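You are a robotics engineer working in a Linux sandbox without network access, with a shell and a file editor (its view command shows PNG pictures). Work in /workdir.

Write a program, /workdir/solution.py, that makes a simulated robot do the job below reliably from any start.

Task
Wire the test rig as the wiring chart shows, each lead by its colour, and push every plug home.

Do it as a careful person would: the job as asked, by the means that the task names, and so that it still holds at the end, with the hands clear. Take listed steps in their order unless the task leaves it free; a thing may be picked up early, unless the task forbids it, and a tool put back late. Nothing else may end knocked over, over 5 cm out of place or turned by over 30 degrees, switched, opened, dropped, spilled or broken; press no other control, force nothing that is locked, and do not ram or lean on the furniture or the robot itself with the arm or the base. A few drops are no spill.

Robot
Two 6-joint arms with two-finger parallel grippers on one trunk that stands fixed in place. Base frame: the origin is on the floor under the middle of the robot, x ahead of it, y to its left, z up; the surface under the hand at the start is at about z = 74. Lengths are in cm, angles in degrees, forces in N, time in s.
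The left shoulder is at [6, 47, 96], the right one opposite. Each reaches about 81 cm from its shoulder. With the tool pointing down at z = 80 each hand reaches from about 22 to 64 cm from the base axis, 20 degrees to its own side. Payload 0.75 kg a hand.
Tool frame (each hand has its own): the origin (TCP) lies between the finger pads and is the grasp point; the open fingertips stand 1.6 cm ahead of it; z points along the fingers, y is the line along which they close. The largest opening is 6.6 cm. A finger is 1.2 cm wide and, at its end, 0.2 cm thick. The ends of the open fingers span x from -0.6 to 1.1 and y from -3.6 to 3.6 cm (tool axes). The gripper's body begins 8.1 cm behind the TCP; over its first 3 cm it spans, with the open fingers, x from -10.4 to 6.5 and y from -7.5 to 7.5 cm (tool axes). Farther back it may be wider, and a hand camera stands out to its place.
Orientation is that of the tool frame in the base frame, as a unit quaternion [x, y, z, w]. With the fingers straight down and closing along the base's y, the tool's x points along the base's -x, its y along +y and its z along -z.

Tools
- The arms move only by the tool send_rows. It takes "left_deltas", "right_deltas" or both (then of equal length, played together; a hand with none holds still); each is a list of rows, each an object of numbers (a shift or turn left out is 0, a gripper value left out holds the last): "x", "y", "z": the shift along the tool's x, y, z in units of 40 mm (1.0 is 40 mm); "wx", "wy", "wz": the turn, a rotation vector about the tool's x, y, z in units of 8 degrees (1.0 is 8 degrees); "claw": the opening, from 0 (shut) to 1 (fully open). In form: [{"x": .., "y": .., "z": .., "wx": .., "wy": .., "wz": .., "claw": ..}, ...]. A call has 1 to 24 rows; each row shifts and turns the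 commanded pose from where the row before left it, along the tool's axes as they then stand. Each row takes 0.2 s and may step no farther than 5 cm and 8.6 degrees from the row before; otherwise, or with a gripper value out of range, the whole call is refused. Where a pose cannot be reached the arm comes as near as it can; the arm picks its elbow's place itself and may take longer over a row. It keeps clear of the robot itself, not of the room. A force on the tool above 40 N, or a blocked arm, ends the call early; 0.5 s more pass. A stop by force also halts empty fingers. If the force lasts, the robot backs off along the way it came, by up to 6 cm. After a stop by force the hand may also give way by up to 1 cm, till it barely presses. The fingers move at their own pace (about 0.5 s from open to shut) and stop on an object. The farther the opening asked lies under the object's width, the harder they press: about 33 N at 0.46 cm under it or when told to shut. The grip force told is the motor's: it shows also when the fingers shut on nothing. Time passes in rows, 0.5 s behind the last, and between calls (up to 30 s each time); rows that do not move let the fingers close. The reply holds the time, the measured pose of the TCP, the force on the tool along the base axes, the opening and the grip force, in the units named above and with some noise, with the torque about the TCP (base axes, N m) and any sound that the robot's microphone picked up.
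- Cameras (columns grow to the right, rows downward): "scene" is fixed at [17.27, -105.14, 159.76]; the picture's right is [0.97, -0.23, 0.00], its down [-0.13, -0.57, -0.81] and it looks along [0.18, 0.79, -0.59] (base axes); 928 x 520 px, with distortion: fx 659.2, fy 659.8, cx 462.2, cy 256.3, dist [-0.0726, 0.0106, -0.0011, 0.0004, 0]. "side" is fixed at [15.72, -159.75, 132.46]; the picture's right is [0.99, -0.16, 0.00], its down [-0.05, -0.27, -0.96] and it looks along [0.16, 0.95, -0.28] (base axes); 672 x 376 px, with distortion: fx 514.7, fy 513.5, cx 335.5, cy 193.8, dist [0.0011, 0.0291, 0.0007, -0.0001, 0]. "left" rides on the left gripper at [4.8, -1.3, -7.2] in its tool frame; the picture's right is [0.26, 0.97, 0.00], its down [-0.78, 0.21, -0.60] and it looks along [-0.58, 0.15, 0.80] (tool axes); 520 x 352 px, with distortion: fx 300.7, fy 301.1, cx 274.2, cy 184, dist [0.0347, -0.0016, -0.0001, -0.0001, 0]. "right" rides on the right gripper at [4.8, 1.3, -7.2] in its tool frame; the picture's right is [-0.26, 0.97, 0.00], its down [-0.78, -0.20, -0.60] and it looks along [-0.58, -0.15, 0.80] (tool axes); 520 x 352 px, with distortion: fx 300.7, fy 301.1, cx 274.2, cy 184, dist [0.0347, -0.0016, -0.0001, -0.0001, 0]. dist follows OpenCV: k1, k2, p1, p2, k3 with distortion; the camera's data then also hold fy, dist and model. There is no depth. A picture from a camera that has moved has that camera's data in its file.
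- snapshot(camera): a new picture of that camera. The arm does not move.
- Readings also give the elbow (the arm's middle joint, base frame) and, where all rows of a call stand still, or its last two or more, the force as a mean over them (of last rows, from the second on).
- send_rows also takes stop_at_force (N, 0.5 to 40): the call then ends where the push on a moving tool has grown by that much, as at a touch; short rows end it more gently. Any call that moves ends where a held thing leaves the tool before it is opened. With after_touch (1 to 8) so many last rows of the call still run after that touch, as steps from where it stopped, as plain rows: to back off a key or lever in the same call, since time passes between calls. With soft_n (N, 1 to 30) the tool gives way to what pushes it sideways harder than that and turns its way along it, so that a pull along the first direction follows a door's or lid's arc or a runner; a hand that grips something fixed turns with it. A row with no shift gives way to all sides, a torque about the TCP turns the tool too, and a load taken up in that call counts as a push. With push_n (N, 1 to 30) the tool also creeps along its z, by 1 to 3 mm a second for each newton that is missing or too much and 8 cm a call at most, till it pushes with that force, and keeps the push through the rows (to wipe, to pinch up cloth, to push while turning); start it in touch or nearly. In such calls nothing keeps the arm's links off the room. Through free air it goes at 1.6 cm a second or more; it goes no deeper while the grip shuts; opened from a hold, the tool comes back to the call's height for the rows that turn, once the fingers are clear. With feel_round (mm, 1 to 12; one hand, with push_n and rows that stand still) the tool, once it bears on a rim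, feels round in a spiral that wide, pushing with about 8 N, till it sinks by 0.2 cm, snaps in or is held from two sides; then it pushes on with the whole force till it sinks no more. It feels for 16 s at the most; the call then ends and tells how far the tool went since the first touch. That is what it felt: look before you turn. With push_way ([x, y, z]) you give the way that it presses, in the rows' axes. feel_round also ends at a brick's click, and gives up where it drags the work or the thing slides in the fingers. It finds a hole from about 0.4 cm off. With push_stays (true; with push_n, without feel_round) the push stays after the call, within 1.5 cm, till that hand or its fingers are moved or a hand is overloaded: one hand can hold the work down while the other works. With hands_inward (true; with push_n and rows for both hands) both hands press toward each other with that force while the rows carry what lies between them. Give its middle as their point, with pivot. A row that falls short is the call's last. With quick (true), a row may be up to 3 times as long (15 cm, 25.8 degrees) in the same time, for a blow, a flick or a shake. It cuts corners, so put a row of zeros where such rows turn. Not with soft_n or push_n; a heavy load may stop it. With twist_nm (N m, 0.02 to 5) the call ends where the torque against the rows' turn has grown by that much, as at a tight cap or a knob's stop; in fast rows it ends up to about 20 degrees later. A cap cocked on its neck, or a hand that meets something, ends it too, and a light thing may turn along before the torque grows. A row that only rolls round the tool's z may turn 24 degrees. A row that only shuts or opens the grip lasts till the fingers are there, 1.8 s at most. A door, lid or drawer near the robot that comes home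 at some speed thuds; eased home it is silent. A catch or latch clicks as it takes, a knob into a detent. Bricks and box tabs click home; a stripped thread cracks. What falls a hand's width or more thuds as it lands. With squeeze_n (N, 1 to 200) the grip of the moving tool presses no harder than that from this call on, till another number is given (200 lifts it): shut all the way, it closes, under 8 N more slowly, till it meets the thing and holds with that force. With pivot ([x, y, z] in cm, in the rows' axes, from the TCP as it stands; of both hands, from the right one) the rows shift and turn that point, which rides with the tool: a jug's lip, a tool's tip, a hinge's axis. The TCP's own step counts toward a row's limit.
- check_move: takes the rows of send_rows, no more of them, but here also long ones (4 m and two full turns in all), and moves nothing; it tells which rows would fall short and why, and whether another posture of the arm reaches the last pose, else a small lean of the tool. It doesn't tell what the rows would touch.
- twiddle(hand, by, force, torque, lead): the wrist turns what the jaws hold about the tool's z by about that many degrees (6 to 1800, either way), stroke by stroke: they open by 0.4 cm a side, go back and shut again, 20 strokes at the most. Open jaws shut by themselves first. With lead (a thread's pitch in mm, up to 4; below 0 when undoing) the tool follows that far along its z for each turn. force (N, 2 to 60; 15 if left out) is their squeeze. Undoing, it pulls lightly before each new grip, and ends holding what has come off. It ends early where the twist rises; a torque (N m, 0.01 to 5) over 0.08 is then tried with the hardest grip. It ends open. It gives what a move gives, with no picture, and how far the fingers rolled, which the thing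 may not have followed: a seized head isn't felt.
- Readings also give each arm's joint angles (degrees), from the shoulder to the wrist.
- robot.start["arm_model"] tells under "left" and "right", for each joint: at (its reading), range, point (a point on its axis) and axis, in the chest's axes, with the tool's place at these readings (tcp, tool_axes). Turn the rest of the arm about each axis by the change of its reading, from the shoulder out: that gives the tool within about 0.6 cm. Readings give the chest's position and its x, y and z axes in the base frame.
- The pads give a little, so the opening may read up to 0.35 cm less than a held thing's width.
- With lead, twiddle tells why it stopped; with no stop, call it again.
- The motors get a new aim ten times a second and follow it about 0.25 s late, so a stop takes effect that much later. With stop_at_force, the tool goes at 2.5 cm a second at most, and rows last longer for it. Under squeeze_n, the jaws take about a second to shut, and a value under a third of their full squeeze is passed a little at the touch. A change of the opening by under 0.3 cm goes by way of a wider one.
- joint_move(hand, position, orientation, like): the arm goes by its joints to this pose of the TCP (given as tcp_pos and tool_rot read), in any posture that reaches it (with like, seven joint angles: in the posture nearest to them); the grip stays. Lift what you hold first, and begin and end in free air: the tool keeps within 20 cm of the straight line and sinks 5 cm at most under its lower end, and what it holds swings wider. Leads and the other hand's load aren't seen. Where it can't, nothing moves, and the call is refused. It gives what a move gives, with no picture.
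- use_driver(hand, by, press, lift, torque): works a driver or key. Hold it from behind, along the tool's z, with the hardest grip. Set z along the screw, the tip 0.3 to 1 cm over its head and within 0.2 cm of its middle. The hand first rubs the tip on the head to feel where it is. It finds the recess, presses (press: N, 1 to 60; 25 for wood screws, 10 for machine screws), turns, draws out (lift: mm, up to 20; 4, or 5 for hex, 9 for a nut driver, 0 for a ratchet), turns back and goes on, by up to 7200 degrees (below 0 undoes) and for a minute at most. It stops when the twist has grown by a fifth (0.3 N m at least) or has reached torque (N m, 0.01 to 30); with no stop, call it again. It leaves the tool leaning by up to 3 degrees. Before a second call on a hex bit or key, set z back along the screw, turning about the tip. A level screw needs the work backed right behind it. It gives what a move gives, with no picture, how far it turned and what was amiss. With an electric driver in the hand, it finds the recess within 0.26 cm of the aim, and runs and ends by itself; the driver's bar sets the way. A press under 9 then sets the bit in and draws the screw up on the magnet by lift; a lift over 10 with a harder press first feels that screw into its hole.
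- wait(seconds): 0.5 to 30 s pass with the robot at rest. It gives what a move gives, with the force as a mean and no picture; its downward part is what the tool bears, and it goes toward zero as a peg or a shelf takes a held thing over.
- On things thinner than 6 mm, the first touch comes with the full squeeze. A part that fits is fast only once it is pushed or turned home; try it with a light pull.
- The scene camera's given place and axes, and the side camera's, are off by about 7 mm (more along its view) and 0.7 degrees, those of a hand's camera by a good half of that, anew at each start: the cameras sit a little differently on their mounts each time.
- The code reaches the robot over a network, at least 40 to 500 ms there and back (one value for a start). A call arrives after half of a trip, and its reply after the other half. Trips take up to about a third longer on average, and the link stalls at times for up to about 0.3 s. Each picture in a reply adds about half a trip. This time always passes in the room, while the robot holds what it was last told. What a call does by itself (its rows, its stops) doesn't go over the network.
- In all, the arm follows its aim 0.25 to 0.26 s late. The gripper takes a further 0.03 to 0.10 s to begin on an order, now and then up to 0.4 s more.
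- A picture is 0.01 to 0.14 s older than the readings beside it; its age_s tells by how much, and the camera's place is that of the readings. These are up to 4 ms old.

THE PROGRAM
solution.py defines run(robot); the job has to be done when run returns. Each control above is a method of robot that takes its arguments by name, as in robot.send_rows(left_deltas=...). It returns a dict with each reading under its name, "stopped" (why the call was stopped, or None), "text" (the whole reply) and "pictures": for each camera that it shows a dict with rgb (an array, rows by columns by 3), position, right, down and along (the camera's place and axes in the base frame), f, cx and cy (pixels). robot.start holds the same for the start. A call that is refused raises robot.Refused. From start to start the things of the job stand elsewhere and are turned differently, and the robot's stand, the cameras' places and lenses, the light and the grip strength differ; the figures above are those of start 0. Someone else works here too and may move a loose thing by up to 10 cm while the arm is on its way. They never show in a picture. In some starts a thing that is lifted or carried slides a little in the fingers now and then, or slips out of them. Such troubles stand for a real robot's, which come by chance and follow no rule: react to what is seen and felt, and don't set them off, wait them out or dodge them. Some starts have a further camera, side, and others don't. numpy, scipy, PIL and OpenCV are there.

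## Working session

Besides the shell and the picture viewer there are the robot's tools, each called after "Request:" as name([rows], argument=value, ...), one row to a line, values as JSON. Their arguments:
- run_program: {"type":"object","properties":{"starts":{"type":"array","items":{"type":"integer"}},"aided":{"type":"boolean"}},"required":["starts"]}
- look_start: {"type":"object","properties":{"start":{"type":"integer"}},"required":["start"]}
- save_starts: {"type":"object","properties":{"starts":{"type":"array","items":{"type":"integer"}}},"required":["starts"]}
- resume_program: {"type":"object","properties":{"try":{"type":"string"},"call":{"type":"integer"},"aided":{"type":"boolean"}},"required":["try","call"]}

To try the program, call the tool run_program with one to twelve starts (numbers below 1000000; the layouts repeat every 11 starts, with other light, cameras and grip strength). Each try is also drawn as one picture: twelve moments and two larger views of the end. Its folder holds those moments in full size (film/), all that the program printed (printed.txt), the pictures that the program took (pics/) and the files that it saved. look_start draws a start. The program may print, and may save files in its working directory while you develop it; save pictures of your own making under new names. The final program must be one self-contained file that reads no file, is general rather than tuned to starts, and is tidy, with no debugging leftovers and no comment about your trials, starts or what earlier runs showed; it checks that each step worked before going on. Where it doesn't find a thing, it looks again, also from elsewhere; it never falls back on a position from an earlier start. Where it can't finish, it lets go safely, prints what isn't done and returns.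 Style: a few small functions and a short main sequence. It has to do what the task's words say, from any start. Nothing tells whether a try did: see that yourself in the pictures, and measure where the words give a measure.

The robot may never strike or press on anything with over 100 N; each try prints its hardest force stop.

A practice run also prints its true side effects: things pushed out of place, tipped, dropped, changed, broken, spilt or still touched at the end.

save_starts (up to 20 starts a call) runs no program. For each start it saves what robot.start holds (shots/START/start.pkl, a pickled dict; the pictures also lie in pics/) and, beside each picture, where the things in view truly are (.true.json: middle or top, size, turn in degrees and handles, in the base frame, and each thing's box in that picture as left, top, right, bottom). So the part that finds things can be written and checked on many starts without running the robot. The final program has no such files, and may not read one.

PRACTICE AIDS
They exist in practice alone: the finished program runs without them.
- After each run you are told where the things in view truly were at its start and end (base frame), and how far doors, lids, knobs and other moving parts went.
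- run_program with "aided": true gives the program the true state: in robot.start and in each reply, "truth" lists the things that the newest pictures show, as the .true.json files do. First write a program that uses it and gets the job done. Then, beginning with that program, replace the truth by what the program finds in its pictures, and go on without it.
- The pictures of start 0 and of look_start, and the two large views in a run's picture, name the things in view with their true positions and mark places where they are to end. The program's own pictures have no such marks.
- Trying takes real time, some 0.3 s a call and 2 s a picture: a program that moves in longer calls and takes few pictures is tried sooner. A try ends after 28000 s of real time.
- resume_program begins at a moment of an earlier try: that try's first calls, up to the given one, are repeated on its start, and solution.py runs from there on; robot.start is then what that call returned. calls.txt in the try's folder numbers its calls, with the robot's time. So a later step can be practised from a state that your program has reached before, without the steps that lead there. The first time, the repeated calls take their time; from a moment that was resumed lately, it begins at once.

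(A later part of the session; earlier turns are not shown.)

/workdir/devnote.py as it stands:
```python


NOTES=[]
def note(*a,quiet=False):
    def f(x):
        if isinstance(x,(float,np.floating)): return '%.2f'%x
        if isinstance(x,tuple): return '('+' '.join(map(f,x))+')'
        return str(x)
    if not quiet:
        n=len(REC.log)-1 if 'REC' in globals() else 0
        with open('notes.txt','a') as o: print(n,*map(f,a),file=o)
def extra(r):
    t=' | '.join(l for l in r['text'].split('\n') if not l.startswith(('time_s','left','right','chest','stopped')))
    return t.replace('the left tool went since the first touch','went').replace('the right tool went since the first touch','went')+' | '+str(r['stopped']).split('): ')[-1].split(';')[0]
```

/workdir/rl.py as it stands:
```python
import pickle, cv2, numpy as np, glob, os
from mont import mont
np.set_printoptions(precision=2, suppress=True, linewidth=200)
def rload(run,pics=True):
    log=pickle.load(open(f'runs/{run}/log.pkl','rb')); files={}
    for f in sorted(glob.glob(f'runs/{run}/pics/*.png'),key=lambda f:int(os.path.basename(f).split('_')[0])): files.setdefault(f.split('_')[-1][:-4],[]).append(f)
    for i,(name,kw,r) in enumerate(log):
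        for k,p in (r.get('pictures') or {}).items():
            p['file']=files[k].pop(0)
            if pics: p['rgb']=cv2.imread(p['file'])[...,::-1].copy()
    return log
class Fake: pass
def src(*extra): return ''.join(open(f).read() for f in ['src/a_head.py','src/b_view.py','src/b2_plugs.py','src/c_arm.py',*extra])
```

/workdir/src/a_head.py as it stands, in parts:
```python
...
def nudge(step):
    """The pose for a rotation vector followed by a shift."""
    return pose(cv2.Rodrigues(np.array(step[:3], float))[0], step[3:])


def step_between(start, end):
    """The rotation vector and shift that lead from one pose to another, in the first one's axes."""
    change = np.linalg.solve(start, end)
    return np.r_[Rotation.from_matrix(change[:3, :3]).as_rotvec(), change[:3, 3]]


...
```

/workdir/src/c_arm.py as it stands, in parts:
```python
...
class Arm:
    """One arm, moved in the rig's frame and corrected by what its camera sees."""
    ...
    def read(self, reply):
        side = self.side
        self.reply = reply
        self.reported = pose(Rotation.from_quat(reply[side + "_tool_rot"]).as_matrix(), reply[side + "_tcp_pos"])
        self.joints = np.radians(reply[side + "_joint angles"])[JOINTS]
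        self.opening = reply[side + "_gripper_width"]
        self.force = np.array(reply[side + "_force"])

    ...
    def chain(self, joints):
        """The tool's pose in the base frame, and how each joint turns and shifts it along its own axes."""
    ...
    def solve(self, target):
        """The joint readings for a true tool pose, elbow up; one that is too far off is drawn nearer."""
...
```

Request:
run_program(starts=[0])

```text
start 0: the program ran to its end; ended at 1524 s after 942 calls; force stops 7, the hardest at 40 N; side effects: none; picture: runs/011_start0/film.png
truly, at the start (base frame, cm): red lead middle [36.0, 39.3, 74.3]; red plug middle [48.0, 42.7, 74.6], turned -89.0 degrees; red plug middle [48.2, 36.5, 74.6], turned -89.0 degrees; orange lead middle [35.6, 17.8, 74.7]; orange plug middle [47.8, 17.9, 74.6], turned -101.0 degrees; orange plug middle [46.6, 11.8, 74.6], turned -101.0 degrees; blue lead middle [26.2, 18.0, 74.2]; blue plug middle [36.3, 25.8, 74.7], turned -67.0 degrees; blue plug middle [38.7, 20.1, 74.7], turned -67.0 degrees; white lead middle [34.0, -6.0, 74.3]; white plug middle [46.5, -5.1, 74.6], turned -100.0 degrees; white plug middle [45.4, -11.2, 74.6], turned -100.0 degrees; purple lead middle [39.1, 7.8, 74.3]; purple plug middle [51.6, 6.4, 74.6], turned -111.0 degrees; purple plug middle [49.4, 0.6, 74.6], turned -111.0 degrees; green lead middle [36.4, -37.9, 74.3]
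truly, at the end (base frame, cm): red lead middle [43.9, 24.8, 75.4]; red plug middle [53.8, 37.3, 77.1], turned -90.0 degrees; red plug middle [53.8, 10.5, 77.2], turned -91.0 degrees; orange lead middle [44.0, 30.8, 75.6]; orange plug middle [53.8, 41.6, 77.2], turned -87.0 degrees; orange plug middle [53.8, 30.2, 77.2], turned -89.0 degrees; blue lead middle [42.7, 20.4, 75.2]; blue plug middle [46.8, 39.9, 74.7], turned -54.0 degrees; blue plug middle [53.9, 6.0, 77.3], turned -90.0 degrees; white lead middle [42.5, 22.9, 75.5]; white plug middle [53.8, 18.4, 77.2], turned -92.0 degrees; white plug middle [52.3, 30.1, 74.7], turned -67.0 degrees; purple lead middle [32.4, -1.6, 76.2]; purple plug middle [42.1, -7.5, 74.9], turned 47.0 degrees; purple plug middle [42.0, -9.5, 75.0], turned 134.0 degrees; green lead middle [42.3, -15.9, 75.5]
Not wired: SCANNER socket 2
Not wired: CONTROLLER socket 3
Not wired: CONTROLLER socket 4
Not wired: FORCE socket 1
```

```bash
cd /workdir; cat runs/011_start0/notes.txt | cut -c1-200 | head -150
```

```text
20 chart ['orange', 'red', 'orange', 'blue', 'white', 'red', 'blue', 'white', 'purple', 'green', 'purple', 'green', 'yellow', 'yellow']
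35 survey [('orange', [-7.5, 16.2], -10, 0.91), ('orange', [-8.6, 10.2], -12, 0.88), ('red', [-7.2, 41.0], 0, 0.99), ('red', [-7.1, 34.9], 2, 0.62), ('blue', [-19.2, 24.2], 23, 0.97), ('blue', [-16.8,
35 PLAN 0 blue SCANNER socket 2 left (-0.40 16 False) True 0.96 [-19.2  24.2] 23
37 close ([-19.29  24.16   0.71] 22 0.90) (0.97 (-0.40 16 False) True 0.00)
41 down [-0.05  0.14 -0.13] [ 0.9 -1.1  4.3]
42 grip 1.50 1.60
44 reg 1.40 16 0.47 [-0.01  0.02 -0.02]
44 held 0.66
44 hold [ 0.19 -1.11 -0.54] [ 0.14  0.01 -0.02] 1.50
47 front [-0.05 -0.   -0.25]
48 push False [-0.99 -0.04 -0.94] went: [0.39, 0.01, -0.5] | None
51 held 0.72
51 hold [  0.03 -16.31  -0.18] [-0.23  0.02  0.1 ] 1.50
51 lay [-13.  26.] 0.00
57 PLAN 1 blue SCANNER socket 2 left (-0.40 16 False) True 2.20 [-13.2  26.2] 5
59 close ([-13.17  26.19   0.71] 4 0.86) (2.20 (-0.40 16 False) True 0.00)
63 down [ 0.11 -0.02 -0.01] [-2.8  0.2  2.7]
64 grip 1.52 1.60
66 reg 1.30 30 0.59 [ 0.01 -0.01 -0.01]
66 held 0.74
66 hold [ 0.18 -2.27 -0.52] [ 0.08  0.05 -0.05] 1.51
69 front [-0.03 -0.04 -0.1 ]
70 push False [-1.   -0.12 -0.66] went: [0.33, -0.01, -0.33] | None
73 held 0.74
73 hold [-0.31 -4.02  0.8 ] [ 0.   -0.01  0.09] 1.46
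76 front [ 0.34 -0.16  0.24]
77 push False [-0.63 -0.09 -0.04] went: [0.48, 0.19, 0.05] | None
78 push2 False [ 0.11 -0.16 -0.25]  | None
81 held 0.40
81 lay [-11.  30.] 0.00
87 PLAN 2 red SUPPLY socket 2 left (-0.40 16 False) True 2.27 [-7.2 41. ] 0
89 close ([-7.4  41.1   0.65] 1 0.85) (2.24 (-0.40 16 False) True 0.00)
93 down [ 0.22 -0.07 -0.05] [-3.  0.  3.]
94 grip 1.17 1.30
96 reg 1.40 27 0.56 [-0.02 -0.    0.02]
96 held 0.80
96 hold [ 0.29 -0.96 -1.14] [ 0.05 -0.02  0.01] 1.17
99 front [ 0.01  0.04 -0.17]
100 push True [-0.11 -0.02 -0.13] went: [0.84, -0.03, 0.02] | heard: snap | it sank and bears again, or is held from two sides
104 seat SUPPLY socket 2 41 0.93 0.99 [-0.07 -0.02  0.  ]
104 PLAN 3 red CONTROLLER socket 1 left (-0.40 16 False) True 1.72 [-7.3 35. ] 1
106 close ([-6.91 34.73  0.65] 13 0.87) (2.30 (-0.80 16 False) True 0.03)
110 down [ 0.21 -0.04  0.09] [-4.4  1.3  6.5]
111 grip 1.19 1.30
113 held 0.80
113 hold [ 0.11 -2.67  0.13] [ 0.03 -0.01  0.05] 1.18
116 front [-0.01  0.05 -0.31]
117 push False [-0.93 -1.29 -1.17] went: [0.1, -0.86, -0.52] | None
120 held 0.91
120 hold [ 0.01 -1.32 -0.04] [-0.05 -0.    0.02] 1.18
123 front [0.01 0.02 0.05]
124 push True [-0.1  -0.02  0.1 ] went: [0.63, -0.02, 0.05] | heard: snap | it sank and bears again, or is held from two sides
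128 seat CONTROLLER socket 1 39 0.89 0.99 [0.02 0.01 0.  ]
128 PLAN 4 orange SUPPLY socket 1 left (0.10 16 False) True 1.25 [-7.4 16.2] -12
130 close ([-7.57 16.33  0.66] -13 0.87) (0.86 (-0.40 16 False) True 0.00)
134 down [ 0.01  0.01 -0.04] [-4.7  3.7  2.4]
135 grip 1.19 1.30
137 held 0.84
137 hold [ 0.12 -0.4  -0.55] [-0.01 -0.01  0.01] 1.19
140 front [-0.05  0.04 -0.11]
141 push True [-0.12 -0.05  0.06] went: [0.98, -0.14, 0.27] | heard: snap | it sank and bears again, or is held from two sides
145 seat SUPPLY socket 1 35 0.76 0.99 [-0.15 -0.03  0.  ]
145 PLAN 5 white CAMERA socket 1 left (-0.40 26 False) True 1.21 [-8.8 -6.7] -10
147 close ([-8.77 -6.78  0.55] -10 0.85) (1.21 (-0.40 26 False) True 0.00)
151 down [-0.   -0.03 -0.18] [ 0.7 -1.2  0.4]
152 grip 1.71 1.80
154 held 0.43
154 hold [ 0.04 -1.06 -1.01] [ 0.04 -0.01 -0.01] 1.71
157 front [-0.01  0.02  0.02]
158 push False [-0.71 -0.18  0.85] went: [0.29, -0.05, 0.46] | None
161 held 0.40
161 hold [ 0.01 -3.62  0.31] [-0.23  0.01  0.  ] 1.67
164 front [0.25 0.07 0.11]
165 push True [-0.12 -0.02  0.08] went: [0.64, 0.04, 0.01] | heard: snap | it sank and bears again, or is held from two sides
169 seat CAMERA socket 1 47 1.00 0.96 [-0.05 -0.01  0.  ]
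169 PLAN 6 green CONTROLLER socket 5 right (-0.40 16 False) True 1.06 [ -6.7 -36.6] -3
172 close ([ -6.76 -36.57   0.7 ] 0 0.65) (1.06 (-0.40 16 False) True 0.00)
176 down [-0.11 -0.08 -0.1 ] [-0.4 -0.1  3. ]
177 grip 1.50 1.60
179 held 0.67
179 hold [-0.23 -0.73  0.36] [ 0.09  0.03 -0.02] 1.50
182 front [-0.13 -0.17 -0.49]
183 push False [-1.28  0.85 -0.74] went: [0.2, 0.4, -0.1] | stops so far: 1, the hardest at 40 N | the force on the tool passed its limit at 40 N (the readings are from after the stop)
186 reg 1.50 29 0.53 [-0.    0.   -0.02]
186 held 0.63
186 hold [  0.02 -15.87   0.08] [-0.13 -0.03  0.08] 1.49
186 lay [ -9. -32.] 0.00
192 PLAN 7 yellow STOP socket 1 right (-0.40 16 False) True 1.57 [ -5.4 -21.2] -26
194 close ([ -5.37 -21.23   0.6 ] -26 0.89) (1.57 (-0.40 16 False) True 0.00)
198 down [-0.06 -0.11 -0.31] [-8.7 -5.5  4.9]
199 grip 1.08 1.20
201 held 0.58
201 hold [-0.09 -1.95  0.17] [-0.19  0.02  0.02] 1.08
204 front [ 0.03 -0.09 -0.25]
205 push False [-0.45  0.08 -0.29] went: [1.21, 0.13, 0.24] | stops so far: 1, the hardest at 40 N | it sank and bears again, or is held from two sides
206 push2 False [-0.24  0.12 -0.6 ] stops so far: 2, the hardest at 40 N | the force on the tool passed its limit at 40 N (the readings are from after the stop)
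209 held 0.61
209 hold [-0.04 -2.93  0.05] [-0.06 -0.01  0.07] 1.08
212 front [ 0.07 -0.    0.07]
213 push False [-0.18  0.09 -0.5 ] went: [0.71, 0.04, -0.07] | stops so far: 2, the hardest at 40 N | None
214 push2 False [-0.15  0.09 -0.5 ] stops so far: 3, the hardest at 40 N | the force on the tool passed its limit at 40 N (the readings are from after the stop)
217 held 0.61
217 hold [ -0.13 -14.27   0.03] [-0.23 -0.03 -0.  ] 1.08
217 lay [ -9. -26.] 25.00
223 PLAN 8 green CONTROLLER socket 5 right (-0.40 16 False) True 2.57 [ -8.8 -31.9] -8
225 close ([ -8.83 -31.97   0.7 ] -8 0.69) (2.58 (-0.40 16 False) True 0.00)
229 down [0.05 0.06 0.05] [-4.6 -2.5  3.9]
230 grip 1.48 1.60
232 held 0.59
232 hold [-0.22  0.52  0.78] [ 0.08  0.01 -0.04] 1.47
235 front [-0.1  -0.14 -0.38]
236 push False [-0.55  0.16 -0.39] went: [0.76, 0.02, -0.04] | stops so far: 3, the hardest at 40 N | it sank and bears again, or is held from two sides
237 push2 False [-0.39  0.23 -0.47] stops so far: 4, the hardest at 40 N | the force on the tool passed its limit at 40 N (the readings are from after the stop)
240 held 0.68
240 hold [ -0.13 -13.61  -0.11] [-0.01 -0.02  0.04] 1.49
240 lay [ -9. -36.] -25.00
246 PLAN 9 white CONTROLLER socket 3 right (0.10 26 False) False 3.34 [-10.  -12.8] -10
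248 close ([-9.07 -9.83  0.56] -62 0.51) (1.84 (-0.40 26 False) True 0.00)
251 close ([-9.04 -9.76  0.58] -61 0.77) (1.84 (-0.40 26 False) True 0.00)
255 down [ 0.02 -0.02 -0.29] [ 0.7 -0.3  6.5]
256 grip 1.70 1.80
258 held 0.48
258 hold [0.1  5.77 0.39] [ 0.24 -0.03 -0.03] 1.70
261 front [-0.12  0.   -0.65]
262 push False [-0.59 -1.36 -1.3 ] went: [0.11, -0.88, -0.29] | stops so far: 4, the hardest at 40 N | None
265 held 0.69
265 hold [-0.09 -7.51  0.93] [-0.12  0.01  0.1 ] 1.68
268 front [-0.04  0.04  0.01]
269 push False [ 0.1  -0.24  0.44] went: [0.52, -0.01, 0.6] | stops so far: 5, the hardest at 40 N | the force on the tool passed its limit at 40 N (the readings are from after the stop)
270 push2 False [ 0.34 -0.44  1.81] stops so far: 6, the hardest at 40 N | the force on the tool passed its limit at 40 N (the readings are from after the stop)
273 held 0.40
273 lay [-9. -4.] -25.00
279 PLAN 10 white CONTROLLER socket 3 left (-0.40 26 False) True 3.24 [-8.3 -4.3] -44
281 close ([-8.39 -4.26  0.58] -44 0.92) (3.25 (-0.40 26 False) True 0.00)
285 down [-0.03 -0.15  0.02] [-6.1  7.2  3.5]
286 grip 1.69 1.80
288 held 0.40
288 hold [0.19 3.99 0.52] [-0.   -0.   -0.04] 1.68
291 front [ 0.06 -0.01 -0.12]
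292 push False [-0.89 -0.16 -1.3 ] went: [-0.06, -0.01, -1.09] | stops so far: 7, the hardest at 40 N | the force on the tool passed its limit at 40 N (the readings are from after the stop)
295 held 0.51
295 hold [ -0.06 -11.09   0.5 ] [-0.1  -0.    0.12] 1.69
295 lay [-9. 22.] 0.00
301 PLAN 11 purple CONTROLLER socket 4 left (-0.40 16 False) False 3.39 [-3.9  4.7] -20
303 close ([-3.78  4.79  0.59] -21 0.83) (3.31 (-0.40 16 False) False 0.00)
307 down [-0.05 -0.04 -0.31] [0.5 0.2 5.4]
308 grip 1.68 1.80
308 lay [-11.  -6.] -25.00
314 PLAN 12 purple CONTROLLER socket 4 left (-0.40 26 False) False 2.15 [-5.7 -0.4] -19
316 close ([-6.08 -0.39  0.56] -13 0.80) (2.16 (-0.40 26 False) False 0.00)
```

```bash
cd /workdir && cat > t_cmd.py <<'EOF'
import sys
from rl import *
exec(src('devnote.py'))
log=rload(sys.argv[1],False); rb=Fake(); rb.start=log[0][2]
rng=[tuple(map(int,a.split('-'))) for a in sys.argv[2:]]
S={}
for side in ('left','right'):
    rb.start['pictures'][side]['rgb']=np.zeros((9,9,3)); A=Arm(rb,side); S[side]=dict(A=A,cmd=A.reported.copy(),qc=A.joints.copy(),q=A.joints)
def ik(A,T,q):
    q=q.copy()
    for _ in range(6):
        t,J=A.chain(q); q+=np.linalg.solve(J,step_between(t,T))
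    return q
f=lambda v:' '.join('%5.2f'%x for x in v)
for i,(name,kw,r) in enumerate(log):
    if name!='send_rows': continue
    side='left' if 'left_deltas' in kw else 'right'; s=S[side]; A=s['A']; A.read(r)
    for row in kw[side+'_deltas']:
        g=lambda k:row.get(k,0)
        s['cmd']=s['cmd']@nudge(np.r_[np.radians([g('wx'),g('wy'),g('wz')])*8,np.array([g('x'),g('y'),g('z')])*4])
    re='commanded pose is now' in r['text']
    if re: s['cmd']=A.reported.copy()
    q=ik(A,A.reported,A.joints); qc=ik(A,s['cmd'],q)
    if any(a<=i<=b for a,b in rng): print('%3d %s %2d'%(i,side[0],len(kw[side+'_deltas'])),'dc',f(np.degrees(qc-s['qc'])[[0,1,2,4]]),'| dq',f(np.degrees(q-s['q'])[[0,1,2,4]]),'| lag',f(np.degrees(qc-q)),'|',A.force,'PUSH' if 'push_n' in kw else '','REBASE' if re else '',np.degrees(q[1]).round())
    s['q'],s['qc']=q,qc
EOF
python t_cmd.py 011_start0 36-52 63-70 94-103 111-124 176-184 256-262
```

```text
 36 l  8 dc  5.00 16.41  4.36 -19.11 | dq  4.62 15.05  4.36 -18.99 | lag  0.10  0.61  0.52 -0.53 -0.36  0.49 | [ 1.3 -0.8  3.1]   17.0
 38 l  1 dc  0.00 -0.00 -0.00  0.00 | dq  0.07  0.12  0.06 -0.11 | lag  0.03  0.49  0.45  0.07 -0.25 -0.13 | [ 0.8 -1.1  2.9]   17.0
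 39 l  3 dc  0.05  3.96  0.71 -4.33 | dq  0.01  3.81  0.71 -4.20 | lag  0.07  0.64  0.45 -0.10 -0.38 -0.07 | [ 1.9 -1.3  3. ]   21.0
 40 l  2 dc  0.07  1.90 -1.02 -1.67 | dq -0.01  1.88 -0.46 -2.03 | lag  0.15  0.66 -0.10  0.07 -0.02 -0.14 | [-2.   1.   2.6]   23.0
 41 l  2 dc  0.05  1.59  0.99 -1.30 | dq  0.11  1.55  0.36 -0.86 | lag  0.09  0.70  0.53  0.26 -0.47 -0.13 | [ 0.9 -1.1  4.3]   25.0
 42 l  1 dc  0.00  0.00  0.00  0.00 | dq -0.18 -0.01  0.03 -0.35 | lag  0.27  0.71  0.50 -0.39 -0.11  0.58 | [ 1.4 -1.8  4.9]   25.0
 43 l  8 dc -15.27  3.92 -22.06  7.30 | dq -14.96  3.92 -21.42  7.30 | lag -0.04  0.71 -0.14 -0.78 -0.11  0.42 | [-1.3 -0.1  1.6]   28.0
 45 l  3 dc -1.08  4.10 -4.62  0.67 | dq -1.01  4.40 -4.41  0.64 | lag -0.10  0.41 -0.35 -0.60 -0.08  0.28 | [-6.6  3.4  1.2]   33.0
 46 l  2 dc -0.50  1.54 -1.91  0.26 | dq -0.42  1.49 -1.70 -0.10 | lag -0.18  0.46 -0.56 -0.43  0.27  0.28 | [-7.4  3.4  0.9]   34.0
 47 l  2 dc -0.39  0.93 -1.54  0.58 | dq -0.42  1.02 -1.76  0.69 | lag -0.14  0.37 -0.34 -0.60  0.16  0.26 | [-7.4  3.6  1.5]   35.0
 48 l  6 dc -0.00  0.00  0.00 -0.00 | dq -0.67  3.10 -5.18  5.05 | lag  0.52 -2.73  4.83 -2.97 -4.89  4.56 | [-19.1   3.8  -1.8] PUSH  38.0
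 49 l  3 dc  1.42 -2.48  5.27 -2.52 | dq -0.61 -2.19  3.83 -3.35 | lag  2.55 -3.02  6.27 -2.90 -4.05  5.42 | [ 9.  -4.2 -4.6]   36.0
 50 l  4 dc  3.04 -5.80  7.26 -1.41 | dq  2.93 -8.02  8.20 -2.10 | lag  2.67 -0.80  5.32 -2.87 -3.36  5.20 | [ 1.6 -0.1  2.4]   28.0
 52 l  6 dc  4.64 -5.77 17.32 -10.14 | dq  3.56 -6.49 17.81 -10.44 | lag  3.75 -0.08  4.84 -5.34 -3.06  8.84 | [0.8 0.1 3.1]   22.0
 63 l  1 dc  0.09  1.63 -0.05 -1.25 | dq  0.09  1.63 -0.13 -1.21 | lag  4.04  0.43  3.87 -7.83 -2.65 11.62 | [-2.8  0.2  2.7]   27.0
 64 l  1 dc -0.00  0.00  0.00 -0.00 | dq -0.05  0.02  0.01 -0.29 | lag  4.09  0.41  3.86 -7.92 -2.36 11.72 | [-1.   2.   3.1]   27.0
 65 l  6 dc -5.09  0.60 -16.70 12.54 | dq -3.87  1.92 -17.88 14.15 | lag  2.86 -0.91  5.03 -3.75 -3.97  6.45 | [-6.5  2.5  2.1]   28.0
 67 l  3 dc -1.62  4.46 -4.53  1.53 | dq -1.48  4.55 -4.55  1.05 | lag  2.72 -1.01  5.05 -2.57 -3.49  5.00 | [-7.   3.   0.6]   33.0
 68 l  1 dc -0.56  1.49 -1.95  0.52 | dq -0.43  1.63 -2.22  0.71 | lag  2.59 -1.14  5.32 -2.42 -3.68  4.76 | [-7.4  3.7  2.4]   35.0
 69 l  1 dc -0.37  0.89 -1.26  0.30 | dq -0.23  0.98 -1.37  0.37 | lag  2.45 -1.23  5.43 -2.28 -3.75  4.46 | [-7.   3.5  1.6]   36.0
 70 l  6 dc -0.00  0.00 -0.00  0.00 | dq -0.58  2.97 -5.11  5.01 | lag  3.03 -4.20 10.54 -4.37 -8.76  8.04 | [-11.2   0.2   2.8] PUSH  39.0
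 94 l  1 dc -0.09 -0.21  0.15  7.07 | dq  0.14  0.08 -0.03 -0.12 | lag 12.10 -1.25 19.60 -47.05 -8.57 58.67 | [-3.6 -0.7  3.8]   27.0
 95 l  6 dc  7.76 -6.15 -8.01  7.54 | dq  7.25 -3.55 -7.80 12.51 | lag 12.61 -3.84 19.39 -24.65 -13.55 36.47 | [-6.7  0.5  2. ]   23.0
 97 l  3 dc -1.53  4.74 -3.37 -0.69 | dq -0.67  4.38 -3.22 -0.69 | lag 11.74 -3.48 19.24 -21.82 -13.54 33.20 | [-6.2  1.4  0.4]   28.0
 98 l  1 dc -0.69  1.42 -1.94  0.53 | dq -0.37  1.81 -2.57  1.23 | lag 11.43 -3.88 19.86 -20.05 -14.24 30.69 | [-6.7  1.2  1.9]   30.0
 99 l  2 dc -0.41  0.85 -1.14  0.32 | dq -0.05  1.03 -1.53  0.60 | lag 11.07 -4.06 20.25 -19.45 -14.52 29.67 | [-7.1  1.3  1.2]   31.0
100 l  6 dc -11.30  6.16 -24.90 18.81 | dq -0.23  2.10 -4.65  4.29 | lag  0.00  0.00 -0.00 -0.00  0.00  0.00 | [ 2.  -1.2  5.5] PUSH REBASE 33.0
101 l  1 dc -0.00 -0.00  0.00 -0.00 | dq -0.02  0.04  0.00 -0.29 | lag  0.02 -0.04 -0.00 -0.09  0.29 -0.04 | [3.  0.  0.4]   33.0
102 l  5 dc  0.60 -8.99  3.18  5.54 | dq  0.55 -8.02  3.15  5.05 | lag  0.07 -1.02  0.03  0.28  0.78 -0.45 | [ 7.  -1.7 -4.5]   25.0
103 l  1 dc -0.00 -0.00  0.00 -0.00 | dq -0.00 -0.15  0.14  0.06 | lag  0.07 -0.87 -0.12 -0.16  0.72 -0.01 | [ 4.7  0.2 -4.2]   25.0
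111 l  1 dc  0.00  0.00 -0.00  0.00 | dq  0.07  0.07 -0.06 -0.01 | lag  0.31  0.60 -0.17  0.72  0.07 -0.33 | [-3.   1.9  5.3]   29.0
112 l 11 dc 25.53 14.83 -42.55 29.02 | dq 25.81 14.72 -41.43 28.73 | lag  0.03  0.70 -1.29  0.76  0.36 -0.17 | [-6.6  5.6  1.5]   44.0
114 l  3 dc -1.81  4.75 -6.10  2.91 | dq -1.84  4.96 -6.48  2.74 | lag  0.07  0.49 -0.92  1.06  0.53 -0.53 | [-7.8  7.6  0.8]   48.0
115 l  2 dc -0.57  1.66 -2.33  0.57 | dq -0.45  1.89 -2.65  0.79 | lag -0.06  0.27 -0.60  0.88  0.31 -0.76 | [-8.1  8.   1.3]   50.0
116 l  2 dc -0.39  1.07 -1.71  0.56 | dq -0.47  1.05 -1.80  0.83 | lag  0.03  0.29 -0.50  0.62  0.04 -0.31 | [-9.5  7.6  1.7]   51.0
117 l  6 dc -0.00 -0.00  0.00 -0.00 | dq  0.06  5.32 -9.41  6.28 | lag -0.03 -5.03  8.91 -2.20 -6.24  4.66 | [-15.    1.5  -2.7] PUSH  57.0
118 l  3 dc  1.68 -2.52  5.21 -2.44 | dq -0.58 -2.72  5.67 -3.60 | lag  2.24 -4.83  8.45 -1.49 -5.09  5.52 | [  7.4 -11.7  -4.2]   54.0
119 l  5 dc  2.60 -7.32  9.52 -3.61 | dq  0.29 -10.35 11.96 -4.85 | lag  4.56 -1.80  6.01 -1.35 -3.85  5.89 | [-7.5  6.4  1.3]   44.0
121 l  3 dc  0.81  5.02 -5.07  1.73 | dq  0.61  5.06 -4.94  1.34 | lag  4.76 -1.83  5.88 -0.58 -3.46  5.15 | [-8.   7.4  1.4]   49.0
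122 l  2 dc -0.69  1.49 -2.00  1.04 | dq -0.33  1.74 -2.56  1.44 | lag  4.40 -2.08  6.44 -0.46 -3.86  4.87 | [-8.6  7.8  1.7]   50.0
123 l  1 dc -0.43  0.94 -1.45  0.43 | dq -0.32  0.99 -1.64  0.54 | lag  4.29 -2.13  6.63 -0.32 -3.97  4.41 | [-8.7  7.4  1.6]   51.0
124 l  6 dc -5.14  6.23 -15.21 10.67 | dq -0.85  4.10 -8.57  6.70 | lag  0.00  0.00 -0.00 -0.00  0.00  0.00 | [ 5.3 -4.1  3.6] PUSH REBASE 56.0
176 r  2 dc  0.29  1.34  1.03 -1.37 | dq -0.02  1.20  0.36 -1.43 | lag  0.04  0.52  0.29 -2.08 -0.17  1.58 | [-0.4 -0.1  3. ]   30.0
177 r  1 dc  0.00  0.00 -0.00  0.00 | dq -0.06  0.08 -0.07 -0.07 | lag  0.10  0.44  0.36 -2.36 -0.10  1.88 | [ 0.1 -0.6  4.2]   30.0
178 r 11 dc 28.45 20.05 -50.36 35.09 | dq 28.58 19.90 -49.61 35.41 | lag -0.03  0.59 -0.39 -0.57 -0.42  0.65 | [-6.8 -7.3  1. ]   50.0
180 r  3 dc -1.25  3.95 -5.39  0.85 | dq -1.30  4.12 -5.49  0.58 | lag  0.02  0.42 -0.29 -0.36 -0.16  0.38 | [-9.1 -8.9  2.4]   54.0
181 r  2 dc -0.59  1.82 -2.72  0.75 | dq -0.53  2.08 -2.99  0.87 | lag -0.04  0.17 -0.02 -0.39 -0.28  0.08 | [-10.   -8.9   0.5]   56.0
182 r  2 dc -0.39  1.21 -2.01  0.70 | dq -0.27  1.14 -1.96  0.85 | lag -0.16  0.23 -0.07 -0.26 -0.43 -0.29 | [-9.4 -8.5  1.4]   57.0
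183 r  6 dc -0.64  5.95 -12.54  9.00 | dq -0.80  6.18 -12.61  8.57 | lag -0.00 -0.00  0.00  0.00 -0.00 -0.00 | [ 5.5  4.2 -0.6] PUSH REBASE 64.0
184 r  4 dc  1.69 -6.00 10.85 -5.18 | dq  1.47 -4.67 10.21 -4.72 | lag  0.22 -1.32  0.64  0.04 -0.47  0.21 | [12.7 12.4 -3.7]   59.0
256 l  1 dc  0.00  0.00  0.00 -0.00 | dq  0.20  0.01  0.01 -0.07 | lag  0.14  0.23  1.24  0.35 -0.78 -0.03 | [-2.6  2.4  6.6]   65.0
257 l 14 dc -0.22 -10.05 10.56 11.07 | dq -0.10 -9.89 11.37 11.21 | lag  0.02  0.07  0.43 -0.22 -0.92  0.38 | [-6.8  9.1  2.5]   55.0
259 l  3 dc  0.87  1.60  3.71 -6.06 | dq  0.46  1.40  3.19 -6.48 | lag  0.43  0.27  0.95 -0.62 -0.50  0.76 | [ 1.  -0.9  2.3]   57.0
260 l  2 dc -0.92  1.59 -3.34  0.79 | dq -0.65  1.69 -2.52  0.27 | lag  0.16  0.17  0.12 -0.17  0.02  0.16 | [-8.2 10.6  2.4]   58.0
261 l  2 dc -0.45  1.03 -1.68  0.64 | dq -0.21  1.37 -2.53  1.28 | lag -0.08 -0.18  0.97 -0.09 -0.62  0.33 | [-8.  11.   1.4]   60.0
262 l  6 dc  0.00  0.00 -0.00  0.00 | dq -1.04  3.79 -7.38  1.25 | lag  0.96 -3.96  8.35 -5.89 -1.87  9.58 | [ -0.2 -17.2   0. ] PUSH  63.0
```

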